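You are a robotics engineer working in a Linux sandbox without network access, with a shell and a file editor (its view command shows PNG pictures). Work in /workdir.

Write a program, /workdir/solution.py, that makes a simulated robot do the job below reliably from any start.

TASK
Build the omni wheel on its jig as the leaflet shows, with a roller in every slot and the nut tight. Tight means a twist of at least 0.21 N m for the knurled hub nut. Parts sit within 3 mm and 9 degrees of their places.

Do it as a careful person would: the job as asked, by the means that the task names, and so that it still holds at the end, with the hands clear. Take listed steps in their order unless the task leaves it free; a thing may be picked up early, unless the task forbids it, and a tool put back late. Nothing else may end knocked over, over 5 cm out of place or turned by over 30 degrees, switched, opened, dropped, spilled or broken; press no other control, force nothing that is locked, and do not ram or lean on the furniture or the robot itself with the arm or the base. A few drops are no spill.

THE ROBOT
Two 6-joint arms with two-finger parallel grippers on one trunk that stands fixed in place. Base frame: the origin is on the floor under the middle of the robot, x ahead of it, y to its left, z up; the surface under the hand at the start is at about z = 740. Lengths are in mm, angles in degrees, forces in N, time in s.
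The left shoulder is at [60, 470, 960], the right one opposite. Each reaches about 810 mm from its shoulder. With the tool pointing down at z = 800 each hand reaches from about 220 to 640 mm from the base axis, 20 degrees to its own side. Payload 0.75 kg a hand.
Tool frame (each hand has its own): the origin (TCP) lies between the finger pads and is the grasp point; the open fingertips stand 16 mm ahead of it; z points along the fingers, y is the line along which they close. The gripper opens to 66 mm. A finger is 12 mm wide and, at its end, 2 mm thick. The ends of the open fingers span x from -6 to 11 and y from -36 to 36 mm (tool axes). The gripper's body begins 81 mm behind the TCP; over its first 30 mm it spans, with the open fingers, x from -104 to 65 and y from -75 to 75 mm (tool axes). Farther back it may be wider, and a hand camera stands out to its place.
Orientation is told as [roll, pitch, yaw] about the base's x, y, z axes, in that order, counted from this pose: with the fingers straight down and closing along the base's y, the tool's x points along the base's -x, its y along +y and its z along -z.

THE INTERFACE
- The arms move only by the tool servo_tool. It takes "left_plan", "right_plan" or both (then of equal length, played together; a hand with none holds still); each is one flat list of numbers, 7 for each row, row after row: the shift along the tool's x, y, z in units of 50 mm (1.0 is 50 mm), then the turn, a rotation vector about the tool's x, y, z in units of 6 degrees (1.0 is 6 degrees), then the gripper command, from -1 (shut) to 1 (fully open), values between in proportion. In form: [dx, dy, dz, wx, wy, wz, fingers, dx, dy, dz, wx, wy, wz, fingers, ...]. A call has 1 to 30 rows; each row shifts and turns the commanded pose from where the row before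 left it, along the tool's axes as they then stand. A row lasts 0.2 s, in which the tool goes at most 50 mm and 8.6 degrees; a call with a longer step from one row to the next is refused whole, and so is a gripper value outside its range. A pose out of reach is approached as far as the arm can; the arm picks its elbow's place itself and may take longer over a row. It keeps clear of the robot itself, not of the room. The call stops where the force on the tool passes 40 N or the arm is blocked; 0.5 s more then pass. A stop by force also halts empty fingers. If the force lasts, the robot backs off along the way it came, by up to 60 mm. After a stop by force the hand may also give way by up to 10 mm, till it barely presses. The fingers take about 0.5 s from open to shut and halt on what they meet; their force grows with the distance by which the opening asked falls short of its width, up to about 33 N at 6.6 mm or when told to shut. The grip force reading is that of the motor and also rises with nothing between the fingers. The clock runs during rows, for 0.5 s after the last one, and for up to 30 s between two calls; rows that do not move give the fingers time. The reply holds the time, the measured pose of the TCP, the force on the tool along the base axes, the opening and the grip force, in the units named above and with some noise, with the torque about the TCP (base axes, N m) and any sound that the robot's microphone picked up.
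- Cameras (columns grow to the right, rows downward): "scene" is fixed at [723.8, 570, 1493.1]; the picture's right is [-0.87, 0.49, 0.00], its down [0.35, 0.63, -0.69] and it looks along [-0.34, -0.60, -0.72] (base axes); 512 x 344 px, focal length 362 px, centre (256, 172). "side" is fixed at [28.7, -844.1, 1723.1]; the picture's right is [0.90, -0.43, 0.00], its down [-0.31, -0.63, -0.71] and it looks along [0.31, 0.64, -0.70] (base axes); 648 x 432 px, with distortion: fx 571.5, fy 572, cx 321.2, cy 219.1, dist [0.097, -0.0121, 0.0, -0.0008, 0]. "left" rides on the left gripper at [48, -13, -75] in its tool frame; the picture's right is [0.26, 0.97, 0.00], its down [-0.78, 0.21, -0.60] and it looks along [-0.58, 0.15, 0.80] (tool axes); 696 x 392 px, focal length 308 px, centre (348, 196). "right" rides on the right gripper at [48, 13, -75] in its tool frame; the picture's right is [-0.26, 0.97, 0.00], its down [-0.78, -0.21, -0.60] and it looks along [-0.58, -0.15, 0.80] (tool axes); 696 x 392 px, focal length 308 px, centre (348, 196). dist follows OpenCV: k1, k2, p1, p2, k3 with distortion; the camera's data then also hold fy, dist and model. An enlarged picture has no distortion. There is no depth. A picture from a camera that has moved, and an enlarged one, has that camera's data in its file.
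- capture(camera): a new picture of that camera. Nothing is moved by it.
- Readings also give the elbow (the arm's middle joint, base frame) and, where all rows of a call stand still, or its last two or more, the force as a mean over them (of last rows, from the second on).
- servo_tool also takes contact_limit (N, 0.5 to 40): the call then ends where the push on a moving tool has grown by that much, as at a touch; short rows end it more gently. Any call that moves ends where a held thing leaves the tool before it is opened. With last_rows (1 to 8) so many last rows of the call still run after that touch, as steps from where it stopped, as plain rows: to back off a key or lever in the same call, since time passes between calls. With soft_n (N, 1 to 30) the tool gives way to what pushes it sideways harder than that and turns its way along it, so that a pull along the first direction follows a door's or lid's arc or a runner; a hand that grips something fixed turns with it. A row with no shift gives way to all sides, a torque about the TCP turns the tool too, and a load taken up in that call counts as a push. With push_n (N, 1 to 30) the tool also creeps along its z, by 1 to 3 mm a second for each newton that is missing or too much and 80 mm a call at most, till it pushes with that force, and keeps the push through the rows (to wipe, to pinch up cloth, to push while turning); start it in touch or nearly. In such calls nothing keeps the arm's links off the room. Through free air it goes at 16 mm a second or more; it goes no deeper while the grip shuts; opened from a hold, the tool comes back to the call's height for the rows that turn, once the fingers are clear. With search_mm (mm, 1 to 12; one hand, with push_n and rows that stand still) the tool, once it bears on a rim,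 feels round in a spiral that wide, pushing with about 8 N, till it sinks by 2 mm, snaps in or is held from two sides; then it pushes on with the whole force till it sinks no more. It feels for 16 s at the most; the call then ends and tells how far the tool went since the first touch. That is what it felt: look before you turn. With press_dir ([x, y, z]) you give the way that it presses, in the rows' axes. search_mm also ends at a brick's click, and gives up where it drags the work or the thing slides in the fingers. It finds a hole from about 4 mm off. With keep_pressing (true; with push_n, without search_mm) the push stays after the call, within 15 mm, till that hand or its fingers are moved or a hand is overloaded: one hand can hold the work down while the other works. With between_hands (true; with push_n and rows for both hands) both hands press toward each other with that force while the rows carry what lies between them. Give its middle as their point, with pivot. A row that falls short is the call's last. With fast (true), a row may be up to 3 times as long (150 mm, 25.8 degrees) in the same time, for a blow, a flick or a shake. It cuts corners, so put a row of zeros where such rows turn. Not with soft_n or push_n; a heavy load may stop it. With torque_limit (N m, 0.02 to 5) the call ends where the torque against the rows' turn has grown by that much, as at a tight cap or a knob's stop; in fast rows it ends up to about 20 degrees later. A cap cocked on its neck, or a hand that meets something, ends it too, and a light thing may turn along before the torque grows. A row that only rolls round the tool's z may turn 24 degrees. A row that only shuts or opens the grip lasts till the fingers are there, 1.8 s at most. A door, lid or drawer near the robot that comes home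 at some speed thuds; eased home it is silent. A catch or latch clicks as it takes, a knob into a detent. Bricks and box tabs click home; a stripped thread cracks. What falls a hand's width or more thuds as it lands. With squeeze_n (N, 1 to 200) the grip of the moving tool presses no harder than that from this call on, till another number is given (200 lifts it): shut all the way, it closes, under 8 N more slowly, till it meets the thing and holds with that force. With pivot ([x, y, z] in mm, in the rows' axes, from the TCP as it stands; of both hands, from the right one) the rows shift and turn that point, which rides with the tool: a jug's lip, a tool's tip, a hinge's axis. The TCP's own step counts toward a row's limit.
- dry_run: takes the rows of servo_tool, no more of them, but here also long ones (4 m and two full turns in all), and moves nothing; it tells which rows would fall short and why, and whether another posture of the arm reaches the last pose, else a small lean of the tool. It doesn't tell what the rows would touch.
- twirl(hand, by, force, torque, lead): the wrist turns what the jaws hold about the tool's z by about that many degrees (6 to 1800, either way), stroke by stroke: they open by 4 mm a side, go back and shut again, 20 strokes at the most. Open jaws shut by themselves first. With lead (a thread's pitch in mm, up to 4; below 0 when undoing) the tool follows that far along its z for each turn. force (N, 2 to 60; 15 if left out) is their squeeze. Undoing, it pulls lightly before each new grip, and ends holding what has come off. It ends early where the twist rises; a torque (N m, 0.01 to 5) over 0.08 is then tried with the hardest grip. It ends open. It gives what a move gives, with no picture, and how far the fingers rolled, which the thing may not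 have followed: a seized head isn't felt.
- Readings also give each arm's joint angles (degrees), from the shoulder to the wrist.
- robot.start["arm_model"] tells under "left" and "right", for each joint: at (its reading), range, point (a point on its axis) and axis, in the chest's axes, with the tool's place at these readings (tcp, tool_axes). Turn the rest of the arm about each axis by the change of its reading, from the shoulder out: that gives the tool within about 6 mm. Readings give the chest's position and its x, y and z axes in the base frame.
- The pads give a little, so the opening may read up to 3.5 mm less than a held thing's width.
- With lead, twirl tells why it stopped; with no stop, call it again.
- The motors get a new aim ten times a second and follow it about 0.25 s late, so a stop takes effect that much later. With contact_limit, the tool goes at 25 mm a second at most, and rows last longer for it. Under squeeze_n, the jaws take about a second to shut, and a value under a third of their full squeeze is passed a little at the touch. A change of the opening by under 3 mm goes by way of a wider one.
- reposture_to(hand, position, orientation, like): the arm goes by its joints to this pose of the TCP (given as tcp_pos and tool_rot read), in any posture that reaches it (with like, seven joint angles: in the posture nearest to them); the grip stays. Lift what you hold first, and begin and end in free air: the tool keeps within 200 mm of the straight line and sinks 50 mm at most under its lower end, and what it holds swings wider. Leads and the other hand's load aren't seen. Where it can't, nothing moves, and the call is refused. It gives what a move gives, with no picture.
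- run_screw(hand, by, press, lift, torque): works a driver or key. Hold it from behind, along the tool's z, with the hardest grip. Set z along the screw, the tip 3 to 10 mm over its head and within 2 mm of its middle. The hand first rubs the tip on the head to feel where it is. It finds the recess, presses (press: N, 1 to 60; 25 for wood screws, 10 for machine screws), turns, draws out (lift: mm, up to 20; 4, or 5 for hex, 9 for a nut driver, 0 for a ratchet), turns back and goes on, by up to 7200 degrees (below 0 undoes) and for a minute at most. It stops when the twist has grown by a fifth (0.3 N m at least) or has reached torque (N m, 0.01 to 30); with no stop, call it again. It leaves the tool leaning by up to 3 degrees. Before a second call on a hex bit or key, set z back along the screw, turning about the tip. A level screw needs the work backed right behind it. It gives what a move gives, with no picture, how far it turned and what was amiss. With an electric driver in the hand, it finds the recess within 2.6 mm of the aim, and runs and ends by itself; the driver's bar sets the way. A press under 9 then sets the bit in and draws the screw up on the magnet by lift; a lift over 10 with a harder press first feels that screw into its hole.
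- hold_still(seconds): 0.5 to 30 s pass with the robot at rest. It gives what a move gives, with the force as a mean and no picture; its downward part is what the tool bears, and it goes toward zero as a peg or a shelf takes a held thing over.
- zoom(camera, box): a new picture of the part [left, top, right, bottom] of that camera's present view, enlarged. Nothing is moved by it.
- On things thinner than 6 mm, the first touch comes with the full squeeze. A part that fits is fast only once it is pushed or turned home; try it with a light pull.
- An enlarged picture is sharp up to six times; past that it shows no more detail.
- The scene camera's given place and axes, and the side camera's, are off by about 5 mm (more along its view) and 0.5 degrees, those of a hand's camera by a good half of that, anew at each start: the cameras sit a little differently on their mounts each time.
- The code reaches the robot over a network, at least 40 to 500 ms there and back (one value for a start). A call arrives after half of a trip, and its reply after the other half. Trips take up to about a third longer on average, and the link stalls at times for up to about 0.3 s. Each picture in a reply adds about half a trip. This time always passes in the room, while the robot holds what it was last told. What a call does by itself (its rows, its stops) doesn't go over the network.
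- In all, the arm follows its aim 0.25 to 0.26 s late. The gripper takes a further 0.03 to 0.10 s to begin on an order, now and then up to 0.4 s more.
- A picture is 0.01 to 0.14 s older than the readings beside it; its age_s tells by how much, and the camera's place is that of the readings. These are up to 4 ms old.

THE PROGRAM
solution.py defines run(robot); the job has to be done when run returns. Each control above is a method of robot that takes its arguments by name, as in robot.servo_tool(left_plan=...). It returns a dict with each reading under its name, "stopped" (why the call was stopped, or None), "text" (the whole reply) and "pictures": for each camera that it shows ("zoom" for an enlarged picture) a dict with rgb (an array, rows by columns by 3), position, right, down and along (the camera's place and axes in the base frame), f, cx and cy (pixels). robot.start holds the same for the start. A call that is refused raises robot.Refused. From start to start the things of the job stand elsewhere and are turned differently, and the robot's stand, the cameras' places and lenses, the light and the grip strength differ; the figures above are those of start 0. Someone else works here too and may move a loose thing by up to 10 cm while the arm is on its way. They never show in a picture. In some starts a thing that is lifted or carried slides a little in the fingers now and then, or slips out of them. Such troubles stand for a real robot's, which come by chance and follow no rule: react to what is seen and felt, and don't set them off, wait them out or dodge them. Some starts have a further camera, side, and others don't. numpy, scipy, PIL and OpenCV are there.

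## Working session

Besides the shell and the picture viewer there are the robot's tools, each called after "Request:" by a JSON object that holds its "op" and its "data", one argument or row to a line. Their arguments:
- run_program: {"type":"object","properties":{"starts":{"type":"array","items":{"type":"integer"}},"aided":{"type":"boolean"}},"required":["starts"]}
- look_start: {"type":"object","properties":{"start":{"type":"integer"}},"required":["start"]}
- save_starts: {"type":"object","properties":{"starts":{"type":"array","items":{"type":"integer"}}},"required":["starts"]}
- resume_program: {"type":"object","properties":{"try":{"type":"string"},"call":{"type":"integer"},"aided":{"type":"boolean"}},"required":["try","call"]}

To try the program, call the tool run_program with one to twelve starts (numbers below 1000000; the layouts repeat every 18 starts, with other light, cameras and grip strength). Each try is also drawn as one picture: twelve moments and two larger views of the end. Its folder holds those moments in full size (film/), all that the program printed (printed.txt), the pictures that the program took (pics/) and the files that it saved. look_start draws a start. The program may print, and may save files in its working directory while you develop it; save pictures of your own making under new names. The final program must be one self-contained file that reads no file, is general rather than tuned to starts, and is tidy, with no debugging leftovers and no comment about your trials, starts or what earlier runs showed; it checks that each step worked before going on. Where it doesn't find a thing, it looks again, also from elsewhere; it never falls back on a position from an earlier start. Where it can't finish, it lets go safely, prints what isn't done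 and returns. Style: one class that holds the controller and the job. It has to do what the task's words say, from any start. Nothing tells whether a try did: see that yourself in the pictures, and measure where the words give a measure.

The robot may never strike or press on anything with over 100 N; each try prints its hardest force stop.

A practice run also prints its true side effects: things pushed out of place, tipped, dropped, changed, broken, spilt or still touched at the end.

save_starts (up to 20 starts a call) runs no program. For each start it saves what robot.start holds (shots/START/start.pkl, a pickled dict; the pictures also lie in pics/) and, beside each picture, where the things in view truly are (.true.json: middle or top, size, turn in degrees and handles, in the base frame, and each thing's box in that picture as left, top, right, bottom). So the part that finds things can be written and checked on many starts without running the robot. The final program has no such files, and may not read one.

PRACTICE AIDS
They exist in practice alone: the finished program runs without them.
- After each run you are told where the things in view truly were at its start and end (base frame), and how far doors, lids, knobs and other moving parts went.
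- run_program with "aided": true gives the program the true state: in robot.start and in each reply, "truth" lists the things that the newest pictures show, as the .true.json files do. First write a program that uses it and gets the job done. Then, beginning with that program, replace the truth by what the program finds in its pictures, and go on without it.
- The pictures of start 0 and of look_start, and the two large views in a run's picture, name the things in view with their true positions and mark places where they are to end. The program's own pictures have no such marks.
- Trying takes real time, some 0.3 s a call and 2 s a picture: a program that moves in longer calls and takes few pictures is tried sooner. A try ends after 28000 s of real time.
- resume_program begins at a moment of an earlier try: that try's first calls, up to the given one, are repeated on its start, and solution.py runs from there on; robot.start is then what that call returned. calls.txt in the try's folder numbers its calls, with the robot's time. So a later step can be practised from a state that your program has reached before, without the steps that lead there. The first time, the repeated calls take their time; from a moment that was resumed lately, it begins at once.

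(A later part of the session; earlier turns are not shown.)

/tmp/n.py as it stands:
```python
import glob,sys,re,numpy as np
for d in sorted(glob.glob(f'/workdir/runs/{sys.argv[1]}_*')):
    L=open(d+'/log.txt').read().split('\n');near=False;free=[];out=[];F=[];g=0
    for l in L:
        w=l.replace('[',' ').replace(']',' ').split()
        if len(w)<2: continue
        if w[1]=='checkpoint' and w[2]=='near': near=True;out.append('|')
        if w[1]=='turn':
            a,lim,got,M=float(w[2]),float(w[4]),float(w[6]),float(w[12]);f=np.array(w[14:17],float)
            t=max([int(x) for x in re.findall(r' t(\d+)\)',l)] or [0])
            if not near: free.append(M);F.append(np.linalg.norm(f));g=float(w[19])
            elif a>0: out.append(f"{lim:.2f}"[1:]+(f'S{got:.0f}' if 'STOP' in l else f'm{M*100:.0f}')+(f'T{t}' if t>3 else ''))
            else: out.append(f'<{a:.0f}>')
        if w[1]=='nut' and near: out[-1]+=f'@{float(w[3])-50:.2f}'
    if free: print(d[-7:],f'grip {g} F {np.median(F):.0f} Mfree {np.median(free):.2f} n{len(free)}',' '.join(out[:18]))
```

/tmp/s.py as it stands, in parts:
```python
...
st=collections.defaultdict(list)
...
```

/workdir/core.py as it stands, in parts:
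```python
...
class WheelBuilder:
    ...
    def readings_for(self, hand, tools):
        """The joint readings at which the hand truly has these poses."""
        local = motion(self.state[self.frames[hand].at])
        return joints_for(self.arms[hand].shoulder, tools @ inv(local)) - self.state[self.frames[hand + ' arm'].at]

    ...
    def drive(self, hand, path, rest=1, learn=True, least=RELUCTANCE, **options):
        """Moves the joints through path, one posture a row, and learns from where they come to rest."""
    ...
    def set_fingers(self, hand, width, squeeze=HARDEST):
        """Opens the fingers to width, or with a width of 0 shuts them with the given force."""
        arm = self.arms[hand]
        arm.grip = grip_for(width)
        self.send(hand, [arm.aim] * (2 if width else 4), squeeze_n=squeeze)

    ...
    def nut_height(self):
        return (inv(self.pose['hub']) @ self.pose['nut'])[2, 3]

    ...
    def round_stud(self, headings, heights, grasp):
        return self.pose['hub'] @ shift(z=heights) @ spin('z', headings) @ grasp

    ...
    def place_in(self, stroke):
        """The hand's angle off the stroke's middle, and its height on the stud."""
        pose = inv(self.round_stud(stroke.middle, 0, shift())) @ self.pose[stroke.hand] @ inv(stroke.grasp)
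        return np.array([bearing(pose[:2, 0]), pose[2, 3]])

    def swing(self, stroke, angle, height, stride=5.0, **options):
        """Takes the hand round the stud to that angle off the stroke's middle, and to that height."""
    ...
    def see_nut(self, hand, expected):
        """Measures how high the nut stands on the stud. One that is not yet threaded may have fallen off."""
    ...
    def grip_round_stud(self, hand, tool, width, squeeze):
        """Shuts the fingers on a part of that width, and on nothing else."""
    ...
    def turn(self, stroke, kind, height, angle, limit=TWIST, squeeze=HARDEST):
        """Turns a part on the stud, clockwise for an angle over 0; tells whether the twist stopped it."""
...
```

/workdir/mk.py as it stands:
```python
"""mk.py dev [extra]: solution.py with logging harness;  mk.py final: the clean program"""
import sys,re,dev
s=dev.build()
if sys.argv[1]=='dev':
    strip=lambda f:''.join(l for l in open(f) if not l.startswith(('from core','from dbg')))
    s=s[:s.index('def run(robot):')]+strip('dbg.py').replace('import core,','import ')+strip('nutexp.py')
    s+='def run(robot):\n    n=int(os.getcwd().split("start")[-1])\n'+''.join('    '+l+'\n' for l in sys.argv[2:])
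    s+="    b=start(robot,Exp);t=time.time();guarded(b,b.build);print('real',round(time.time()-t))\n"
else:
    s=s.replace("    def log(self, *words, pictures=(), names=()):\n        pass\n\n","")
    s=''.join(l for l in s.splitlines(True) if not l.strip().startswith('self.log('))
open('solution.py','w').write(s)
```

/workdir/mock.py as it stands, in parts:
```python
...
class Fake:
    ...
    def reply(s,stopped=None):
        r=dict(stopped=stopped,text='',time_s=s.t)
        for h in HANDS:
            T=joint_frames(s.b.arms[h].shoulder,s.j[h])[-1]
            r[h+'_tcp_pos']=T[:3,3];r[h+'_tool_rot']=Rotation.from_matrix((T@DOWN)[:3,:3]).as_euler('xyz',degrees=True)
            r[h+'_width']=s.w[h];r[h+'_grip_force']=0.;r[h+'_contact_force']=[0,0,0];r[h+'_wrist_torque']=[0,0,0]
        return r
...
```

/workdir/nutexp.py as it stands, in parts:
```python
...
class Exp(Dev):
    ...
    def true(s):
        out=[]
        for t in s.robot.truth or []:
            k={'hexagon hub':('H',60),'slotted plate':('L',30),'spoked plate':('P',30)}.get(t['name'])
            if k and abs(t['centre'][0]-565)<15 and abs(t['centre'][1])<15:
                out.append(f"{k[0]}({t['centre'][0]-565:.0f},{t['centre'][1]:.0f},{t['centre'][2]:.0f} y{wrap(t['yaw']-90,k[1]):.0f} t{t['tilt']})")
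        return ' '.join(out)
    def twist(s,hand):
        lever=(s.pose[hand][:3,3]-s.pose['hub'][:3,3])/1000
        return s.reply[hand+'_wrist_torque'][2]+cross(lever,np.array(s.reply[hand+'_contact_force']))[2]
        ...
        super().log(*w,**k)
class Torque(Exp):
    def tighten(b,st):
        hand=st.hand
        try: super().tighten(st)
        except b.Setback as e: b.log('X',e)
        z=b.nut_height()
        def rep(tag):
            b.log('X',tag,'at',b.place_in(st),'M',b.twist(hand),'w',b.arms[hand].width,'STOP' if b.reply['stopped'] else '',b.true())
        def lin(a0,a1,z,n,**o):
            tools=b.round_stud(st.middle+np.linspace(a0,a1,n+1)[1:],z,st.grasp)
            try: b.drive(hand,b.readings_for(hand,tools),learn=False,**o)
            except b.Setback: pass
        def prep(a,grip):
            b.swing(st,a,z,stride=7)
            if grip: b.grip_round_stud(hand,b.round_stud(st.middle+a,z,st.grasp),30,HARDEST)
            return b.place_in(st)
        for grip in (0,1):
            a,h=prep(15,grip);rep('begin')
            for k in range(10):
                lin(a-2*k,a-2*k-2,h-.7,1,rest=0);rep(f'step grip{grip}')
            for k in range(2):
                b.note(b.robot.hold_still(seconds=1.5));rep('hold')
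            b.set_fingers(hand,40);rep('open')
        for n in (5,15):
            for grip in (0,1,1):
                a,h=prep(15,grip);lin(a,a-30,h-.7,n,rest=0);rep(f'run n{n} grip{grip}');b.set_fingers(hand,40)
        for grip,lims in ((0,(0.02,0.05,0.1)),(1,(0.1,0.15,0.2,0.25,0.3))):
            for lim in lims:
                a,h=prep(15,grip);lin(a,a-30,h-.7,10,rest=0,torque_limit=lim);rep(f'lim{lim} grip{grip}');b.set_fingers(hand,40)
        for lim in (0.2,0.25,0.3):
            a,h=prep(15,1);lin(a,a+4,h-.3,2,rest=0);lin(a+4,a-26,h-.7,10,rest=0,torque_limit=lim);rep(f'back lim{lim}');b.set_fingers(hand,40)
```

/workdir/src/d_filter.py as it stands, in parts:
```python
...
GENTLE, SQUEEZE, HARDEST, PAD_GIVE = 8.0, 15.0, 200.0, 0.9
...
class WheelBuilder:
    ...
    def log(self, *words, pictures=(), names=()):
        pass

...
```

Request:
{"op": "run_program", "data": {
  "starts": [11,47,14,25,26,24],
  "aided": true
}}

```text
start 11: the program ran to its end; ended at 150 s after 72 calls; force stops 0; side effects: none; picture: runs/026_start11/film.png
truly, at the start (base frame, mm): hexagon hub middle [471.0, -8.0, 773.0], turned -94.0 degrees; slotted plate middle [630.0, 174.0, 748.0], turned -75.0 degrees; spoked plate middle [593.0, -164.0, 750.0], turned -72.0 degrees; clamp collar middle [416.0, 133.0, 744.0], turned -60.0 degrees; rubber roller middle [379.0, 310.0, 756.0], turned -100.0 degrees; rubber roller middle [371.0, 263.0, 756.0], turned -100.0 degrees; rubber roller middle [363.0, 215.0, 756.0], turned -100.0 degrees; rubber roller middle [434.0, 301.0, 756.0], turned -100.0 degrees; rubber roller middle [426.0, 253.0, 756.0], turned -100.0 degrees; rubber roller middle [418.0, 206.0, 756.0], turned -100.0 degrees;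 rubber roller middle [392.0, -204.0, 756.0], turned -94.0 degrees; rubber roller middle [389.0, -252.0, 756.0], turned -94.0 degrees; rubber roller middle [385.0, -300.0, 756.0], turned -94.0 degrees; rubber roller middle [448.0, -208.0, 756.0], turned -94.0 degrees; rubber roller middle [445.0, -256.0, 756.0], turned -94.0 degrees; rubber roller middle [441.0, -304.0, 756.0], turned -94.0 degrees
truly, at the end (base frame, mm): hexagon hub middle [565.0, 0.0, 782.0], turned -150.0 degrees; slotted plate middle [566.0, 0.0, 767.0], turned -90.0 degrees; spoked plate middle [593.0, -164.0, 750.0], turned -72.0 degrees; clamp collar middle [416.0, 133.0, 744.0], turned -60.0 degrees; rubber roller middle [379.0, 310.0, 756.0], turned -100.0 degrees; rubber roller middle [371.0, 263.0, 756.0], turned -100.0 degrees; rubber roller middle [363.0, 215.0, 756.0], turned -100.0 degrees; rubber roller middle [434.0, 301.0, 756.0], turned -100.0 degrees; rubber roller middle [426.0, 253.0, 756.0], turned -100.0 degrees; rubber roller middle [418.0, 206.0, 756.0], turned -100.0 degrees; rubber roller middle [392.0, -204.0, 756.0], turned -94.0 degrees; rubber roller middle [389.0, -252.0, 756.0], turned -94.0 degrees; rubber roller middle [385.0, -300.0, 756.0], turned -94.0 degrees; rubber roller middle [448.0, -208.0, 756.0], turned -94.0 degrees; rubber roller middle [445.0, -256.0, 756.0], turned -94.0 degrees; rubber roller middle [441.0, -304.0, 756.0], turned -94.0 degrees
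The wheel is built and its nut is tight.
real 162

start 47: the program ran to its end; ended at 164 s after 83 calls; force stops 0; side effects: none; picture: runs/026_start47/film.png
truly, at the start (base frame, mm): hexagon hub middle [471.0, -8.0, 773.0], turned -94.0 degrees; slotted plate middle [630.0, 174.0, 748.0], turned -75.0 degrees; spoked plate middle [593.0, -164.0, 750.0], turned -72.0 degrees; clamp collar middle [416.0, 133.0, 744.0], turned -60.0 degrees; rubber roller middle [379.0, 310.0, 756.0], turned -100.0 degrees; rubber roller middle [371.0, 262.0, 756.0], turned -100.0 degrees; rubber roller middle [363.0, 215.0, 756.0], turned -100.0 degrees; rubber roller middle [434.0, 300.0, 756.0], turned -100.0 degrees; rubber roller middle [426.0, 253.0, 756.0], turned -100.0 degrees; rubber roller middle [418.0, 206.0, 756.0], turned -100.0 degrees; rubber roller middle [392.0, -204.0, 756.0], turned -94.0 degrees; rubber roller middle [389.0, -252.0, 756.0], turned -94.0 degrees; rubber roller middle [385.0, -300.0, 756.0], turned -94.0 degrees; rubber roller middle [448.0, -208.0, 756.0], turned -94.0 degrees; rubber roller middle [444.0, -256.0, 756.0], turned -94.0 degrees; rubber roller middle [441.0, -304.0, 756.0], turned -94.0 degrees
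truly, at the end (base frame, mm): hexagon hub middle [565.0, 0.0, 782.0], turned -150.0 degrees; slotted plate middle [566.0, 0.0, 767.0], turned -90.0 degrees; spoked plate middle [593.0, -164.0, 750.0], turned -72.0 degrees; clamp collar middle [416.0, 133.0, 744.0], turned -60.0 degrees; rubber roller middle [379.0, 310.0, 756.0], turned -100.0 degrees; rubber roller middle [371.0, 262.0, 756.0], turned -100.0 degrees; rubber roller middle [363.0, 215.0, 756.0], turned -100.0 degrees; rubber roller middle [434.0, 300.0, 756.0], turned -100.0 degrees; rubber roller middle [426.0, 253.0, 756.0], turned -100.0 degrees; rubber roller middle [418.0, 206.0, 756.0], turned -100.0 degrees; rubber roller middle [392.0, -204.0, 756.0], turned -94.0 degrees; rubber roller middle [389.0, -252.0, 756.0], turned -94.0 degrees; rubber roller middle [385.0, -300.0, 756.0], turned -94.0 degrees; rubber roller middle [448.0, -208.0, 756.0], turned -94.0 degrees; rubber roller middle [444.0, -256.0, 756.0], turned -94.0 degrees; rubber roller middle [441.0, -304.0, 756.0], turned -94.0 degrees
The wheel is built and its nut is tight.
real 192

start 14: the program ran to its end; ended at 996 s after 472 calls; force stops 0; side effects: none; picture: runs/026_start14/film.png
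truly, at the start (base frame, mm): hexagon hub middle [542.0, -199.0, 773.0], turned -100.0 degrees; slotted plate middle [600.0, 229.0, 748.0], turned -70.0 degrees; spoked plate middle [640.0, -140.0, 750.0], turned -88.0 degrees; clamp collar middle [445.0, 140.0, 744.0], turned -58.0 degrees; rubber roller middle [415.0, 325.0, 756.0], turned -91.0 degrees; rubber roller middle [414.0, 277.0, 756.0], turned -91.0 degrees; rubber roller middle [413.0, 229.0, 756.0], turned -91.0 degrees; rubber roller middle [471.0, 324.0, 756.0], turned -91.0 degrees; rubber roller middle [470.0, 276.0, 756.0], turned -91.0 degrees; rubber roller middle [469.0, 228.0, 756.0], turned -91.0 degrees; rubber roller middle [376.0, -226.0, 756.0], turned -67.0 degrees; rubber roller middle [395.0, -271.0, 756.0], turned -67.0 degrees; rubber roller middle [414.0, -315.0, 756.0], turned -67.0 degrees; rubber roller middle [428.0, -205.0, 756.0], turned -67.0 degrees; rubber roller middle [447.0, -249.0, 756.0], turned -67.0 degrees; rubber roller middle [465.0, -293.0, 756.0], turned -67.0 degrees
truly, at the end (base frame, mm): hexagon hub middle [565.0, 0.0, 782.0], turned -34.0 degrees; slotted plate middle [565.0, 0.0, 767.0], turned -40.0 degrees; spoked plate middle [565.0, 0.0, 785.0], turned -94.0 degrees; clamp collar middle [565.0, 0.0, 799.0], turned -55.0 degrees; rubber roller middle [415.0, 325.0, 756.0], turned -91.0 degrees; rubber roller middle [414.0, 277.0, 756.0], turned -91.0 degrees; rubber roller middle [413.0, 229.0, 756.0], turned -91.0 degrees; rubber roller middle [471.0, 324.0, 756.0], turned -91.0 degrees; rubber roller middle [470.0, 276.0, 756.0], turned -91.0 degrees; rubber roller middle [469.0, 228.0, 756.0], turned -91.0 degrees; rubber roller middle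 [376.0, -226.0, 756.0], turned -67.0 degrees; rubber roller middle [395.0, -271.0, 756.0], turned -67.0 degrees; rubber roller middle [414.0, -315.0, 756.0], turned -67.0 degrees; rubber roller middle [428.0, -205.0, 756.0], turned -67.0 degrees; rubber roller middle [447.0, -249.0, 756.0], turned -67.0 degrees; rubber roller middle [465.0, -293.0, 756.0], turned -67.0 degrees
The wheel is built and its nut is tight.
real 1249

start 25: the program ran to its end; ended at 940 s after 513 calls; force stops 0; side effects: none; picture: runs/026_start25/film.png
truly, at the start (base frame, mm): hexagon hub middle [531.0, -91.0, 773.0], turned -44.0 degrees; slotted plate middle [638.0, 171.0, 748.0], turned -95.0 degrees; spoked plate middle [650.0, -163.0, 750.0], turned -110.0 degrees; clamp collar middle [372.0, -2.0, 744.0], turned -97.0 degrees; rubber roller middle [410.0, 315.0, 756.0], turned -93.0 degrees; rubber roller middle [408.0, 267.0, 756.0], turned -93.0 degrees; rubber roller middle [405.0, 219.0, 756.0], turned -93.0 degrees; rubber roller middle [466.0, 313.0, 756.0], turned -93.0 degrees; rubber roller middle [464.0, 265.0, 756.0], turned -93.0 degrees; rubber roller middle [461.0, 217.0, 756.0], turned -93.0 degrees; rubber roller middle [416.0, -237.0, 756.0], turned -106.0 degrees; rubber roller middle [403.0, -283.0, 756.0], turned -106.0 degrees; rubber roller middle [390.0, -330.0, 756.0], turned -106.0 degrees; rubber roller middle [470.0, -252.0, 756.0], turned -106.0 degrees; rubber roller middle [457.0, -299.0, 756.0], turned -106.0 degrees; rubber roller middle [444.0, -345.0, 756.0], turned -106.0 degrees
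truly, at the end (base frame, mm): hexagon hub middle [565.0, 0.0, 782.0], turned -94.0 degrees; slotted plate middle [565.0, 0.0, 767.0], turned -100.0 degrees; spoked plate middle [565.0, 0.0, 785.0], turned -90.0 degrees; clamp collar middle [565.0, -1.0, 799.0], turned -142.0 degrees; rubber roller middle [410.0, 315.0, 756.0], turned -93.0 degrees; rubber roller middle [408.0, 267.0, 756.0], turned -93.0 degrees; rubber roller middle [405.0, 219.0, 756.0], turned -93.0 degrees; rubber roller middle [466.0, 313.0, 756.0], turned -93.0 degrees; rubber roller middle [464.0, 265.0, 756.0], turned -93.0 degrees; rubber roller middle [461.0, 217.0, 756.0], turned -93.0 degrees; rubber roller middle [416.0, -237.0, 756.0], turned -106.0 degrees; rubber roller middle [403.0, -283.0, 756.0], turned -106.0 degrees; rubber roller middle [390.0, -330.0, 756.0], turned -106.0 degrees; rubber roller middle [470.0, -252.0, 756.0], turned -106.0 degrees; rubber roller middle [457.0, -299.0, 756.0], turned -106.0 degrees; rubber roller middle [444.0, -345.0, 756.0], turned -106.0 degrees
The wheel is built and its nut is tight.
real 1219

start 26: the program ran to its end; ended at 836 s after 458 calls; force stops 0; side effects: none; picture: runs/026_start26/film.png
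truly, at the start (base frame, mm): hexagon hub middle [423.0, -103.0, 773.0], turned -89.0 degrees; slotted plate middle [632.0, 188.0, 748.0], turned -82.0 degrees; spoked plate middle [620.0, -157.0, 750.0], turned -80.0 degrees; clamp collar middle [498.0, 119.0, 744.0], turned -90.0 degrees; rubber roller middle [462.0, 313.0, 756.0], turned -95.0 degrees; rubber roller middle [458.0, 265.0, 756.0], turned -95.0 degrees; rubber roller middle [454.0, 217.0, 756.0], turned -95.0 degrees; rubber roller middle [518.0, 308.0, 756.0], turned -95.0 degrees; rubber roller middle [514.0, 260.0, 756.0], turned -95.0 degrees; rubber roller middle [510.0, 213.0, 756.0], turned -95.0 degrees; rubber roller middle [385.0, -241.0, 756.0], turned -76.0 degrees; rubber roller middle [396.0, -288.0, 756.0], turned -76.0 degrees; rubber roller middle [407.0, -334.0, 756.0], turned -76.0 degrees; rubber roller middle [439.0, -228.0, 756.0], turned -76.0 degrees; rubber roller middle [450.0, -275.0, 756.0], turned -76.0 degrees; rubber roller middle [462.0, -321.0, 756.0], turned -76.0 degrees
truly, at the end (base frame, mm): hexagon hub middle [565.0, 0.0, 782.0], turned -153.0 degrees; slotted plate middle [565.0, 0.0, 767.0], turned -99.0 degrees; spoked plate middle [565.0, 0.0, 785.0], turned -96.0 degrees; clamp collar middle [565.0, 0.0, 799.0], turned 168.0 degrees; rubber roller middle [462.0, 313.0, 756.0], turned -95.0 degrees; rubber roller middle [458.0, 265.0, 756.0], turned -95.0 degrees; rubber roller middle [454.0, 217.0, 756.0], turned -95.0 degrees; rubber roller middle [518.0, 308.0, 756.0], turned -95.0 degrees; rubber roller middle [514.0, 260.0, 756.0], turned -95.0 degrees; rubber roller middle [510.0, 213.0, 756.0], turned -95.0 degrees; rubber roller middle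 [385.0, -241.0, 756.0], turned -76.0 degrees; rubber roller middle [396.0, -288.0, 756.0], turned -76.0 degrees; rubber roller middle [407.0, -334.0, 756.0], turned -76.0 degrees; rubber roller middle [439.0, -228.0, 756.0], turned -76.0 degrees; rubber roller middle [450.0, -275.0, 756.0], turned -76.0 degrees; rubber roller middle [462.0, -321.0, 756.0], turned -76.0 degrees
The wheel is built and its nut is tight.
real 1093

start 24: the program ran to its end; ended at 983 s after 463 calls; force stops 0; side effects: none; picture: runs/026_start24/film.png
truly, at the start (base frame, mm): hexagon hub middle [510.0, -132.0, 773.0], turned -113.0 degrees; slotted plate middle [626.0, 216.0, 748.0], turned -97.0 degrees; spoked plate middle [660.0, -147.0, 750.0], turned -90.0 degrees; clamp collar middle [434.0, 138.0, 744.0], turned -86.0 degrees; rubber roller middle [380.0, 310.0, 756.0], turned -53.0 degrees; rubber roller middle [409.0, 272.0, 756.0], turned -53.0 degrees; rubber roller middle [438.0, 233.0, 756.0], turned -53.0 degrees; rubber roller middle [425.0, 344.0, 756.0], turned -53.0 degrees; rubber roller middle [454.0, 305.0, 756.0], turned -53.0 degrees; rubber roller middle [483.0, 267.0, 756.0], turned -53.0 degrees; rubber roller middle [427.0, -239.0, 756.0], turned -104.0 degrees; rubber roller middle [415.0, -286.0, 756.0], turned -104.0 degrees; rubber roller middle [403.0, -332.0, 756.0], turned -104.0 degrees; rubber roller middle [481.0, -253.0, 756.0], turned -104.0 degrees; rubber roller middle [469.0, -299.0, 756.0], turned -104.0 degrees; rubber roller middle [458.0, -346.0, 756.0], turned -104.0 degrees
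truly, at the end (base frame, mm): hexagon hub middle [565.0, 0.0, 782.0], turned 147.0 degrees; slotted plate middle [565.0, 0.0, 767.0], turned -156.0 degrees; spoked plate middle [565.0, 0.0, 785.0], turned -91.0 degrees; clamp collar middle [565.0, 0.0, 799.0], turned 171.0 degrees; rubber roller middle [380.0, 310.0, 756.0], turned -53.0 degrees; rubber roller middle [409.0, 272.0, 756.0], turned -53.0 degrees; rubber roller middle [438.0, 233.0, 756.0], turned -53.0 degrees; rubber roller middle [425.0, 344.0, 756.0], turned -53.0 degrees; rubber roller middle [454.0, 305.0, 756.0], turned -53.0 degrees; rubber roller middle [483.0, 267.0, 756.0], turned -53.0 degrees; rubber roller middle [427.0, -239.0, 756.0], turned -104.0 degrees; rubber roller middle [415.0, -286.0, 756.0], turned -104.0 degrees; rubber roller middle [403.0, -332.0, 756.0], turned -104.0 degrees; rubber roller middle [481.0, -253.0, 756.0], turned -104.0 degrees; rubber roller middle [469.0, -299.0, 756.0], turned -104.0 degrees; rubber roller middle [458.0, -346.0, 756.0], turned -104.0 degrees
The wheel is built and its nut is tight.
real 1147
```

```bash
cd /workdir; python3 /tmp/n.py 026; cat > /tmp/x.py <<'E'
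import re,glob,sys,collections
for d in sorted(glob.glob(f'/workdir/runs/{sys.argv[1]}_*')):
    out=[];last=None
    for l in open(d+'/log.txt'):
        m=re.match(r'\d+ X (.*) at \[(\S+) (\S+)\] M (\S+) w (\S+) (STOP)?',l)
        if m:
            if m[1]!=last: out.append('\n  '+m[1]+':' if m[1].startswith(('step','run n5 grip0','lim0.02','lim0.1 grip1','back lim0.2 ')) else ' '+m[1]+':')
            last=m[1];out.append(f" {float(m[2]):.0f}/{float(m[4])*100:.0f}"+('S' if m[6] else ''))
    if out: print(d[-7:],''.join(out))
E
python3 /tmp/x.py 026; grep -h confirm runs/026*/log.txt | cut -d' ' -f3- | sort | tr '\n' ';'
```

```text
start14 grip 20.2 F 13 Mfree 0.19 n23 | <-12>@6.30 .30m19@5.95 .30m23@5.63 .30m19@5.36 .30m27@5.16 .30m36@5.01 .30m37@5.01 .28m23@5.00 .26m27@5.00 .24S7@5.10 .24S7@5.15
start24 grip 33.2 F 15 Mfree 0.17 n23 | <-10>@6.10 .30m19@5.84 .30m18@5.56 .30m18@5.29 .30m30@5.10 .30S64@4.95 .30S19@4.88
start25 grip 20.7 F 14 Mfree 0.20 n23 | <-11>@6.05 .30m19@5.69 .30m16@5.47 .30m17@5.24 .30m19@4.93 .30m31@4.75 .30S64@4.63 .30m24@4.59 .28m22@4.60 .26m17@4.57 .24m18@4.58 .22m22@4.56
start26 grip 26.8 F 14 Mfree 0.17 n21 | .30m21@5.57 .30m17@5.30 .30m14@5.01 .30m20@4.74 .30m29@4.57 .30m29@4.44 .28S11@4.47 .28m27@4.51 .26S16@4.46
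start14  begin: 15/2
  step grip0: 14/10 12/9 9/15 7/8 5/12 3/5 1/9 -1/4 -3/4 -5/-2 hold: -5/-2 -5/-2 open: -5/-2 begin: 16/-1
  step grip1: 15/28 13/1 11/26 9/22 7/20 4/16 2/17 0/20 -2/12 -4/9 hold: -4/9 -4/6 open: -4/5
  run n5 grip0: -14/10 run n5 grip1: -14/18 -15/18 run n15 grip0: -14/5 run n15 grip1: -15/19 -14/24
  lim0.02 grip0: -15/4 lim0.05 grip0: -15/1 lim0.1 grip0: -13/8
  lim0.1 grip1: 13/-5S lim0.15 grip1: 11/-2S lim0.2 grip1: 11/-7S lim0.25 grip1: -15/6 lim0.3 grip1: -15/9 back lim0.2: 9/-2S back lim0.25: -12/19 back lim0.3: -11/21
start24  begin: 15/-8
  step grip0: 13/8 11/10 9/8 7/8 5/4 3/-0 1/4 -1/4 -3/6 -5/6 hold: -5/4 -5/6 open: -5/4 begin: 15/7
  step grip1: 14/12 12/13 10/31 9/32 6/13 4/18 2/29 0/29 -2/35 -4/34 hold: -4/24 -4/20 open: -4/6
  run n5 grip0: -15/7 run n5 grip1: -14/52 -14/53 run n15 grip0: -14/3 run n15 grip1: -14/34 -14/18
  lim0.02 grip0: -15/5 lim0.05 grip0: -15/10 lim0.1 grip0: -15/10
  lim0.1 grip1: 14/-5S lim0.15 grip1: 12/-3S lim0.2 grip1: 12/-7S lim0.25 grip1: 12/-6S lim0.3 grip1: 11/-2S back lim0.2: 11/-5S back lim0.25: 11/-4S back lim0.3: 10/-2S
start25  begin: 15/-15
  step grip0: 14/7 11/5 10/5 8/10 5/7 3/0 1/4 -1/4 -2/7 -5/8 hold: -5/8 -5/2 open: -5/7 begin: 15/-4
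  step grip1: 14/17 12/21 10/15 8/16 6/11 4/18 2/20 -0/28 -1/32 -4/39 hold: -4/18 -4/15 open: -4/5
  run n5 grip0: -15/7 run n5 grip1: -14/27 -14/25 run n15 grip0: -14/10 run n15 grip1: -14/32 -14/34
  lim0.02 grip0: -14/17 lim0.05 grip0: -13/10 lim0.1 grip0: -15/11
  lim0.1 grip1: -5/-12S lim0.15 grip1: -4/-5S lim0.2 grip1: -6/-10S lim0.25 grip1: -15/31 lim0.3 grip1: -15/31 back lim0.2: -9/-9S back lim0.25: -10/34 back lim0.3: -10/31
start26  begin: 15/-7
  step grip0: 13/17 12/13 10/5 8/12 5/14 3/8 2/5 -1/7 -3/4 -5/2 hold: -5/2 -5/2 open: -5/1 begin: 16/-2
  step grip1: 15/11 12/8 11/28 8/34 7/39 4/50 2/32 0/27 -2/25 -3/32 hold: -3/20 -3/18 open: -4/4
  run n5 grip0: -14/8 run n5 grip1: -14/17 -15/14 run n15 grip0: -15/4 run n15 grip1: -15/20 -14/30
  lim0.02 grip0: -15/4 lim0.05 grip0: -15/8 lim0.1 grip0: -14/10
  lim0.1 grip1: -1/-2S lim0.15 grip1: -3/-3S lim0.2 grip1: -3/-5S lim0.25 grip1: -6/-4S lim0.3 grip1: -14/36 back lim0.2: -5/-5S back lim0.25: -7/-3S back lim0.3: -10/37
collar 0.79;hub 0.20;hub 0.27;hub 0.54;hub 0.73;jig 0.32;jig 0.71;roller 1 0.22;roller 1 0.28;roller 11 0.14;roller 11 0.26;roller 11 0.66;roller 12 0.15;roller 12 0.64;roller 5 0.24;roller 7 0.69;roller 8 0.19;roller 8 0.21;roller 9 0.62;roller 9 0.78;slotted plate 0.78;slotted plate 0.79;
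```

```bash
cd /workdir && cat /tmp/s.py | head -30; python3 /tmp/s.py 024 | cut -c1-200 | tail -12; python3 - <<'E'
s=open('/workdir/nutexp.py').read();s=s[:s.index('class Torque')]
s+='''class Torque(Exp):
    def tighten(b,st):
        hand=st.hand;S=st.span/2-3
        def span(tag,way,squeeze,n=6):
            z=b.see_nut(hand,b.nut_height())
            b.swing(st,way*S,z,stride=7)
            b.grip_round_stud(hand,b.round_stud(st.middle+way*S,z,st.grasp),30,squeeze)
            h=min(b.place_in(st)[1],z+1)-.7;M=[];A=np.linspace(way*S,-way*S,n+1)
            for a0,a1 in zip(A,A[1:]):
                b.drive(hand,b.readings_for(hand,b.round_stud(st.middle+np.linspace(a0,a1,4)[1:],h,st.grasp)),learn=False,rest=0)
                M.append(b.twist(hand))
            b.log('Y',tag,z,'M',M,'w',b.arms[hand].width,b.reply[hand+'_grip_force'],b.true());b.set_fingers(hand,40)
            return np.array(M)
        def ramp(tag,squeeze,base):
            for k in range(8):
                M=span(tag,1,squeeze)
                if base is None: base=M
                if (M-base)[-3:].mean()>0.12: break
            return base
        base=ramp('in weak',22.5,None)
        for k in range(5): b.turn(st,'nut',b.nut_height(),45,1.0,22.5)
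        for k in range(4): span('out',-1,HARDEST)
        ramp('in strong',HARDEST,base)
        for k in range(5): b.turn(st,'nut',b.nut_height(),45,0.3)
        for k in range(4): span('out',-1,HARDEST)
        ramp('in strong',HARDEST,base)
        for k in range(5): b.turn(st,'nut',b.nut_height(),45,1.0)
        for k in range(4): span('out',-1,HARDEST)
'''
open('/workdir/nutexp.py','w').write(s)
E
for d in runs/02[0-4]_*; do g=$(grep -m1 " turn " $d/log.txt | sed 's/.* w //' | cut -d' ' -f2); echo -n "${d#*start}:$g "; done; python3 mk.py dev "SEATS[:]=[s for s in SEATS if s.kind!='roller']" "Exp=Torque"
```

```text
import re,glob,sys,collections
import numpy as np
np.set_printoptions(precision=1,suppress=True,linewidth=190)
st=collections.defaultdict(list)
for f in sorted(sum([glob.glob(f'/workdir/runs/{p}*/log.txt') for p in sys.argv[1:]],[])):
    kind=None;cur=[]
    for l in open(f):
        w=l.split()
        if len(w)<3: continue
        if w[1]=='checkpoint': kind=w[2];
        if w[1]=='SETBACK' : kind='back' if 'go in' in l else kind
        if w[1]=='gate':
            g,h=float(w[2]),float(w[3]);ok=h<max(g-2.5,2)
            key=(kind,g)
            if not cur or cur[0]!=key: cur=[key,0]
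            cur[1]+=1
            if ok or cur[1]==5: st[key].append(cur[1] if ok else 9);cur=[]
for k,v in st.items(): print(k,len(v),sorted(collections.Counter(v).items()))
('slotted', 56.5) 10 [(1, 10)]
('slotted', 35.0) 10 [(1, 10)]
('roller', 11.0) 121 [(1, 106), (2, 11), (3, 1), (4, 2), (9, 1)]
('spoked', 40.2) 10 [(1, 10)]
('spoked', 6.0) 10 [(1, 10)]
('collar', 20.3) 8 [(1, 8)]
('nut', 5.0) 7 [(1, 7)]
('hub', 8.3) 4 [(1, 3), (2, 1)]
13: 3: 5: 6: 7: 8: 13: 29: 3: 34: 5: 6: 7: 8: 15:33.30 16:33.20 34:20.40 39:33.20 41:33.70 42:33.70 43:33.30 44:33.20 47: 48:30.90 5:26.10 50: 34:21.30 11: 12:27.40 14:20.10 17:28.80 21:27.80 22:26.60 24:33.80 25:21.20 26:26.10 28:33.10 47: 50:23.10 
```

```bash
cd /workdir && ls && ls src old && wc -l src/*.py solution.py && cat mk.py && cat src/g_nut.py
```

```text
__pycache__
core.py
dbg.py
dev.py
e1.py
e2.py
ed.py
ikfit.py
ikfit2.py
jd.py
kin.py
mk.py
mock.py
mont.py
nutexp.py
old
parts.py
pics
rep.py
rp
runs
shapefit.py
shots
solution.py
src
start0
t1.py
t10.py
t11.py
t12.py
t13.py
t14.py
t15.py
t16.py
t17.py
t18.py
t2.py
t3.py
t4.py
t5.py
t6.py
t7.py
t8.py
t9.py
track.py
v
vis.py
old:
c15
ctl_experiment.py
sol_024.py
src_015
src_022
src_023pre
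src_2230
t1.py
t2.py
t3.py
t4.py
t5.py
t6.py
t7.py
t8.py
t9.py

src:
a_geometry.py
b_models.py
c_pictures.py
d_filter.py
e_motion.py
f_plan.py
g_job.py
g_nut.py
h_run.py
   136 src/a_geometry.py
   210 src/b_models.py
   122 src/c_pictures.py
   421 src/d_filter.py
   100 src/e_motion.py
   129 src/f_plan.py
   310 src/g_job.py
   156 src/g_nut.py
   106 src/h_run.py
  1801 solution.py
  3491 total
"""mk.py dev [extra]: solution.py with logging harness;  mk.py final: the clean program"""
import sys,re,dev
s=dev.build()
if sys.argv[1]=='dev':
    strip=lambda f:''.join(l for l in open(f) if not l.startswith(('from core','from dbg')))
    s=s[:s.index('def run(robot):')]+strip('dbg.py').replace('import core,','import ')+strip('nutexp.py')
    s+='def run(robot):\n    n=int(os.getcwd().split("start")[-1])\n'+''.join('    '+l+'\n' for l in sys.argv[2:])
    s+="    b=start(robot,Exp);t=time.time();guarded(b,b.build);print('real',round(time.time()-t))\n"
else:
    s=s.replace("    def log(self, *words, pictures=(), names=()):\n        pass\n\n","")
    s=''.join(l for l in s.splitlines(True) if not l.strip().startswith('self.log('))
open('solution.py','w').write(s)

    # --------------------------------------------------------------------------------- the nut

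    def nut_height(self):
        return (inv(self.pose['hub']) @ self.pose['nut'])[2, 3]

    def wheel_turn(self):
        """By how much the plates, which have some play, are turned against the jig."""
        return wrap(bearing((inv(self.pose['jig']) @ self.pose['spoked plate'])[:2, 0]), 30)

    def round_stud(self, headings, heights, grasp):
        return self.pose['hub'] @ shift(z=heights) @ spin('z', headings) @ grasp

    def stroke_for(self, hand, grasps):
        """The grasp with which the hand swings farthest round the stud, and that swing."""
        hub, strokes = self.pose['hub'], []
        headings = np.arange(-90, 91) + bearing(hub[:3, 3] - self.arms[hand].shoulder) - bearing(hub[:3, 0])
        for grasp in grasps:
            joints = np.array([self.readings_for(hand, self.round_stud(headings, height, grasp))
                               for height in (NUT_HOME, NUT_START)])
            fine = ((joint_room(joints) > 2) & (joints[..., 2] > 42)).all(0)
            if fine[90]:
                ends = np.r_[-1, np.flatnonzero(~fine), len(fine)]
                first, last = headings[ends[ends > 90].min() - 1], headings[ends[ends < 90].max() + 1]
                strokes.append(Record(hand=hand, grasp=grasp, middle=(first + last) / 2, span=first - last))
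        if not strokes:
            raise self.Setback(f'the {hand} hand cannot turn the nut')
        return max(strokes, key=lambda stroke: stroke.span)

    def place_in(self, stroke):
        """The hand's angle off the stroke's middle, and its height on the stud."""
        pose = inv(self.round_stud(stroke.middle, 0, shift())) @ self.pose[stroke.hand] @ inv(stroke.grasp)
        return np.array([bearing(pose[:2, 0]), pose[2, 3]])

    def swing(self, stroke, angle, height, stride=5.0, **options):
        """Takes the hand round the stud to that angle off the stroke's middle, and to that height."""
        start = self.place_in(stroke)
        way = [angle, height] - start
        time = np.linspace(0, 1, int(np.abs(way).max() / stride) + 3)[1:]
        angles, heights = (start + np.outer((time + time ** 2 * (3 - 2 * time)) / 2, way)).T
        tools = self.round_stud(stroke.middle + angles, heights, stroke.grasp)
        self.drive(stroke.hand, self.readings_for(stroke.hand, tools), **options)

    def see_nut(self, hand, expected):
        """Measures how high the nut stands on the stud. One that is not yet threaded may have fallen off."""
        pictures = self.watch(hand, apply(self.pose['hub'], [0, 0, 45]), 45)
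        before = self.snapshot()
        for heights in ([expected], np.arange(NUT_HOME, NUT_START + 2, 2)):
            share = self.best_fit(pictures, 'nut', 'hub', shift(z=heights), [0.3, 0.3, 1.5, 1, 1, 0],
                                  self.landmarks(), rough=1.0)
            self.log('nut', expected, self.nut_height(), share, self.wheel_turn(), self.state[self.frames['hub'].at], pictures=pictures * int(share < 0.6), names=['nut', 'spoked plate'])
            if share > KINDS['nut'].share:
                return self.nut_height()
            self.restore(before)
        if expected > NUT_START - 0.5:
            self.forget(self.seated.pop('nut'))
        raise self.Setback('the nut is not to be seen on the stud')

    def start_nut(self, hand):
        """Turns the held nut back and then into the thread, and lets go of it."""
        stroke = self.stroke_for(hand, [inv(self.pose['nut']) @ self.pose[hand]])
        self.swing(stroke, stroke.span / 2, NUT_START - 1.5, learn=False)
        self.attach('nut', 'hub', shift(z=NUT_START), np.zeros(6))
        self.seated['nut'], self.turner = 'nut', hand
        self.swing(stroke, -stroke.span / 2, NUT_START - 2, learn=False)
        self.set_fingers(hand, KINDS['nut'].width + TURNING_GAP)
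        self.withdraw(hand, 10)

    def grip_round_stud(self, hand, tool, width, squeeze):
        """Shuts the fingers on a part of that width, and on nothing else."""
        corner = PAD[1] * [1, 0, 1]
        for _ in range(4):
            if self.settle(hand, tool, 1.3, corner, tries=5, upright=1.5) > 2:
                continue
            self.set_fingers(hand, 0, squeeze)
            miss = apply(self.pose[hand], corner) - apply(tool, corner)
            self.log('grip', miss, self.arms[hand].width, self.reply[hand + '_grip_force'])
            if -4 < self.arms[hand].width - width < 0.6 and norm(miss) < 5:
                return
            self.set_fingers(hand, width + TURNING_GAP)
            self.see_nut(hand, self.nut_height())
        raise self.Setback('the fingers do not get a hold for turning')

    def turn(self, stroke, kind, height, angle, limit=TWIST, squeeze=HARDEST):
        """Turns a part on the stud, clockwise for an angle over 0; tells whether the twist stopped it."""
        hand, width = stroke.hand, KINDS[kind].width
        self.swing(stroke, angle / 2, height, stride=7)
        self.grip_round_stud(hand, self.round_stud(stroke.middle + angle / 2, height, stroke.grasp), width, squeeze)
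        level = min(self.place_in(stroke)[1], height + 1) - 0.7 - PITCH * angle / 360
        try:
            self.swing(stroke, -angle / 2, level, learn=False, torque_limit=limit)
        except self.Setback:
            if 'torque' not in str(self.reply['stopped']):
                raise
        self.log('turn', angle, limit, stroke, level)
        stopped = bool(self.reply['stopped'])
        self.set_fingers(hand, width + TURNING_GAP)
        return stopped

    def reach_round_nut(self):
        """Brings the open fingers round the nut and gives the stroke for turning it."""
        hand = self.turner
        stroke = self.stroke_for(hand, TURNING_GRASPS)
        self.stand_by(OTHER[hand])
        self.arms[hand].grip = grip_for(KINDS['nut'].width + TURNING_GAP)
        self.travel(hand, self.round_stud(stroke.middle, self.nut_height() + 22, stroke.grasp))
        height = self.see_nut(hand, self.nut_height())
        self.settle(hand, self.round_stud(stroke.middle, height + 20, stroke.grasp), 1.0, upright=3)
        self.straight(hand, self.round_stud(stroke.middle, height, stroke.grasp), stride=5)
        return stroke

    def run_down(self, stroke):
        """Spins the nut down until about a turn is left; one that sticks is turned back a little."""
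        height, advance, idle = self.nut_height(), PITCH * stroke.span / 360, 0
        while height > NUT_NEAR:
            count, before = int(np.clip((height - NUT_NEAR) / advance, 1, 3)), height
            for done in range(count):
                self.turn(stroke, 'nut', height - done * advance, stroke.span)
            height = self.see_nut(stroke.hand, height - count * advance)
            idle = idle + 1 if before - height < 0.3 * count * advance else 0
            if idle == 3:
                for _ in range(3):
                    self.turn(stroke, 'nut', height, -stroke.span, 2 * TWIST)
                raise self.Setback('the nut does not run down')

    def tighten(self, stroke):
        """Turns the nut until the twist has stopped it twice. While the pads slip, less twist is asked."""
        height, stops, slips = self.nut_height(), 0, 0
        while stops < 2:
            limit = TWIST - 0.02 * slips
            if limit < LEAST_TWIST:
                raise self.Setback('the fingers slip on the nut before it is felt to be tight')
            angle, before = SHORT_STROKE if stops + slips else stroke.span, height
            stopped = self.turn(stroke, 'nut', height, angle, limit)
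            height = self.see_nut(stroke.hand, height)
            if stopped:
                stops += 1
            elif before - height < 0.5 * PITCH * angle / 360:
                slips += 1
            else:
                stops = 0
        if height > NUT_HOME + 1.2:
            raise self.Setback('the nut binds before it is home')

    def screw(self):
        """Screws the nut tight. The plates creep along with it, so they are first turned against it."""
        stroke = self.reach_round_nut()
        self.run_down(stroke)
        self.log('checkpoint', 'near')
        if self.wheel_turn() < -1:
            self.turn(stroke, 'spoked plate', BOSS_HEIGHT, self.wheel_turn() - 7, squeeze=SQUEEZE)
            self.see_nut(stroke.hand, self.nut_height())
        self.tighten(stroke)
        if self.wheel_turn() < -5:
            self.turn(stroke, 'nut', self.nut_height(), -5, squeeze=GENTLE)
        self.withdraw(stroke.hand, 30)
```

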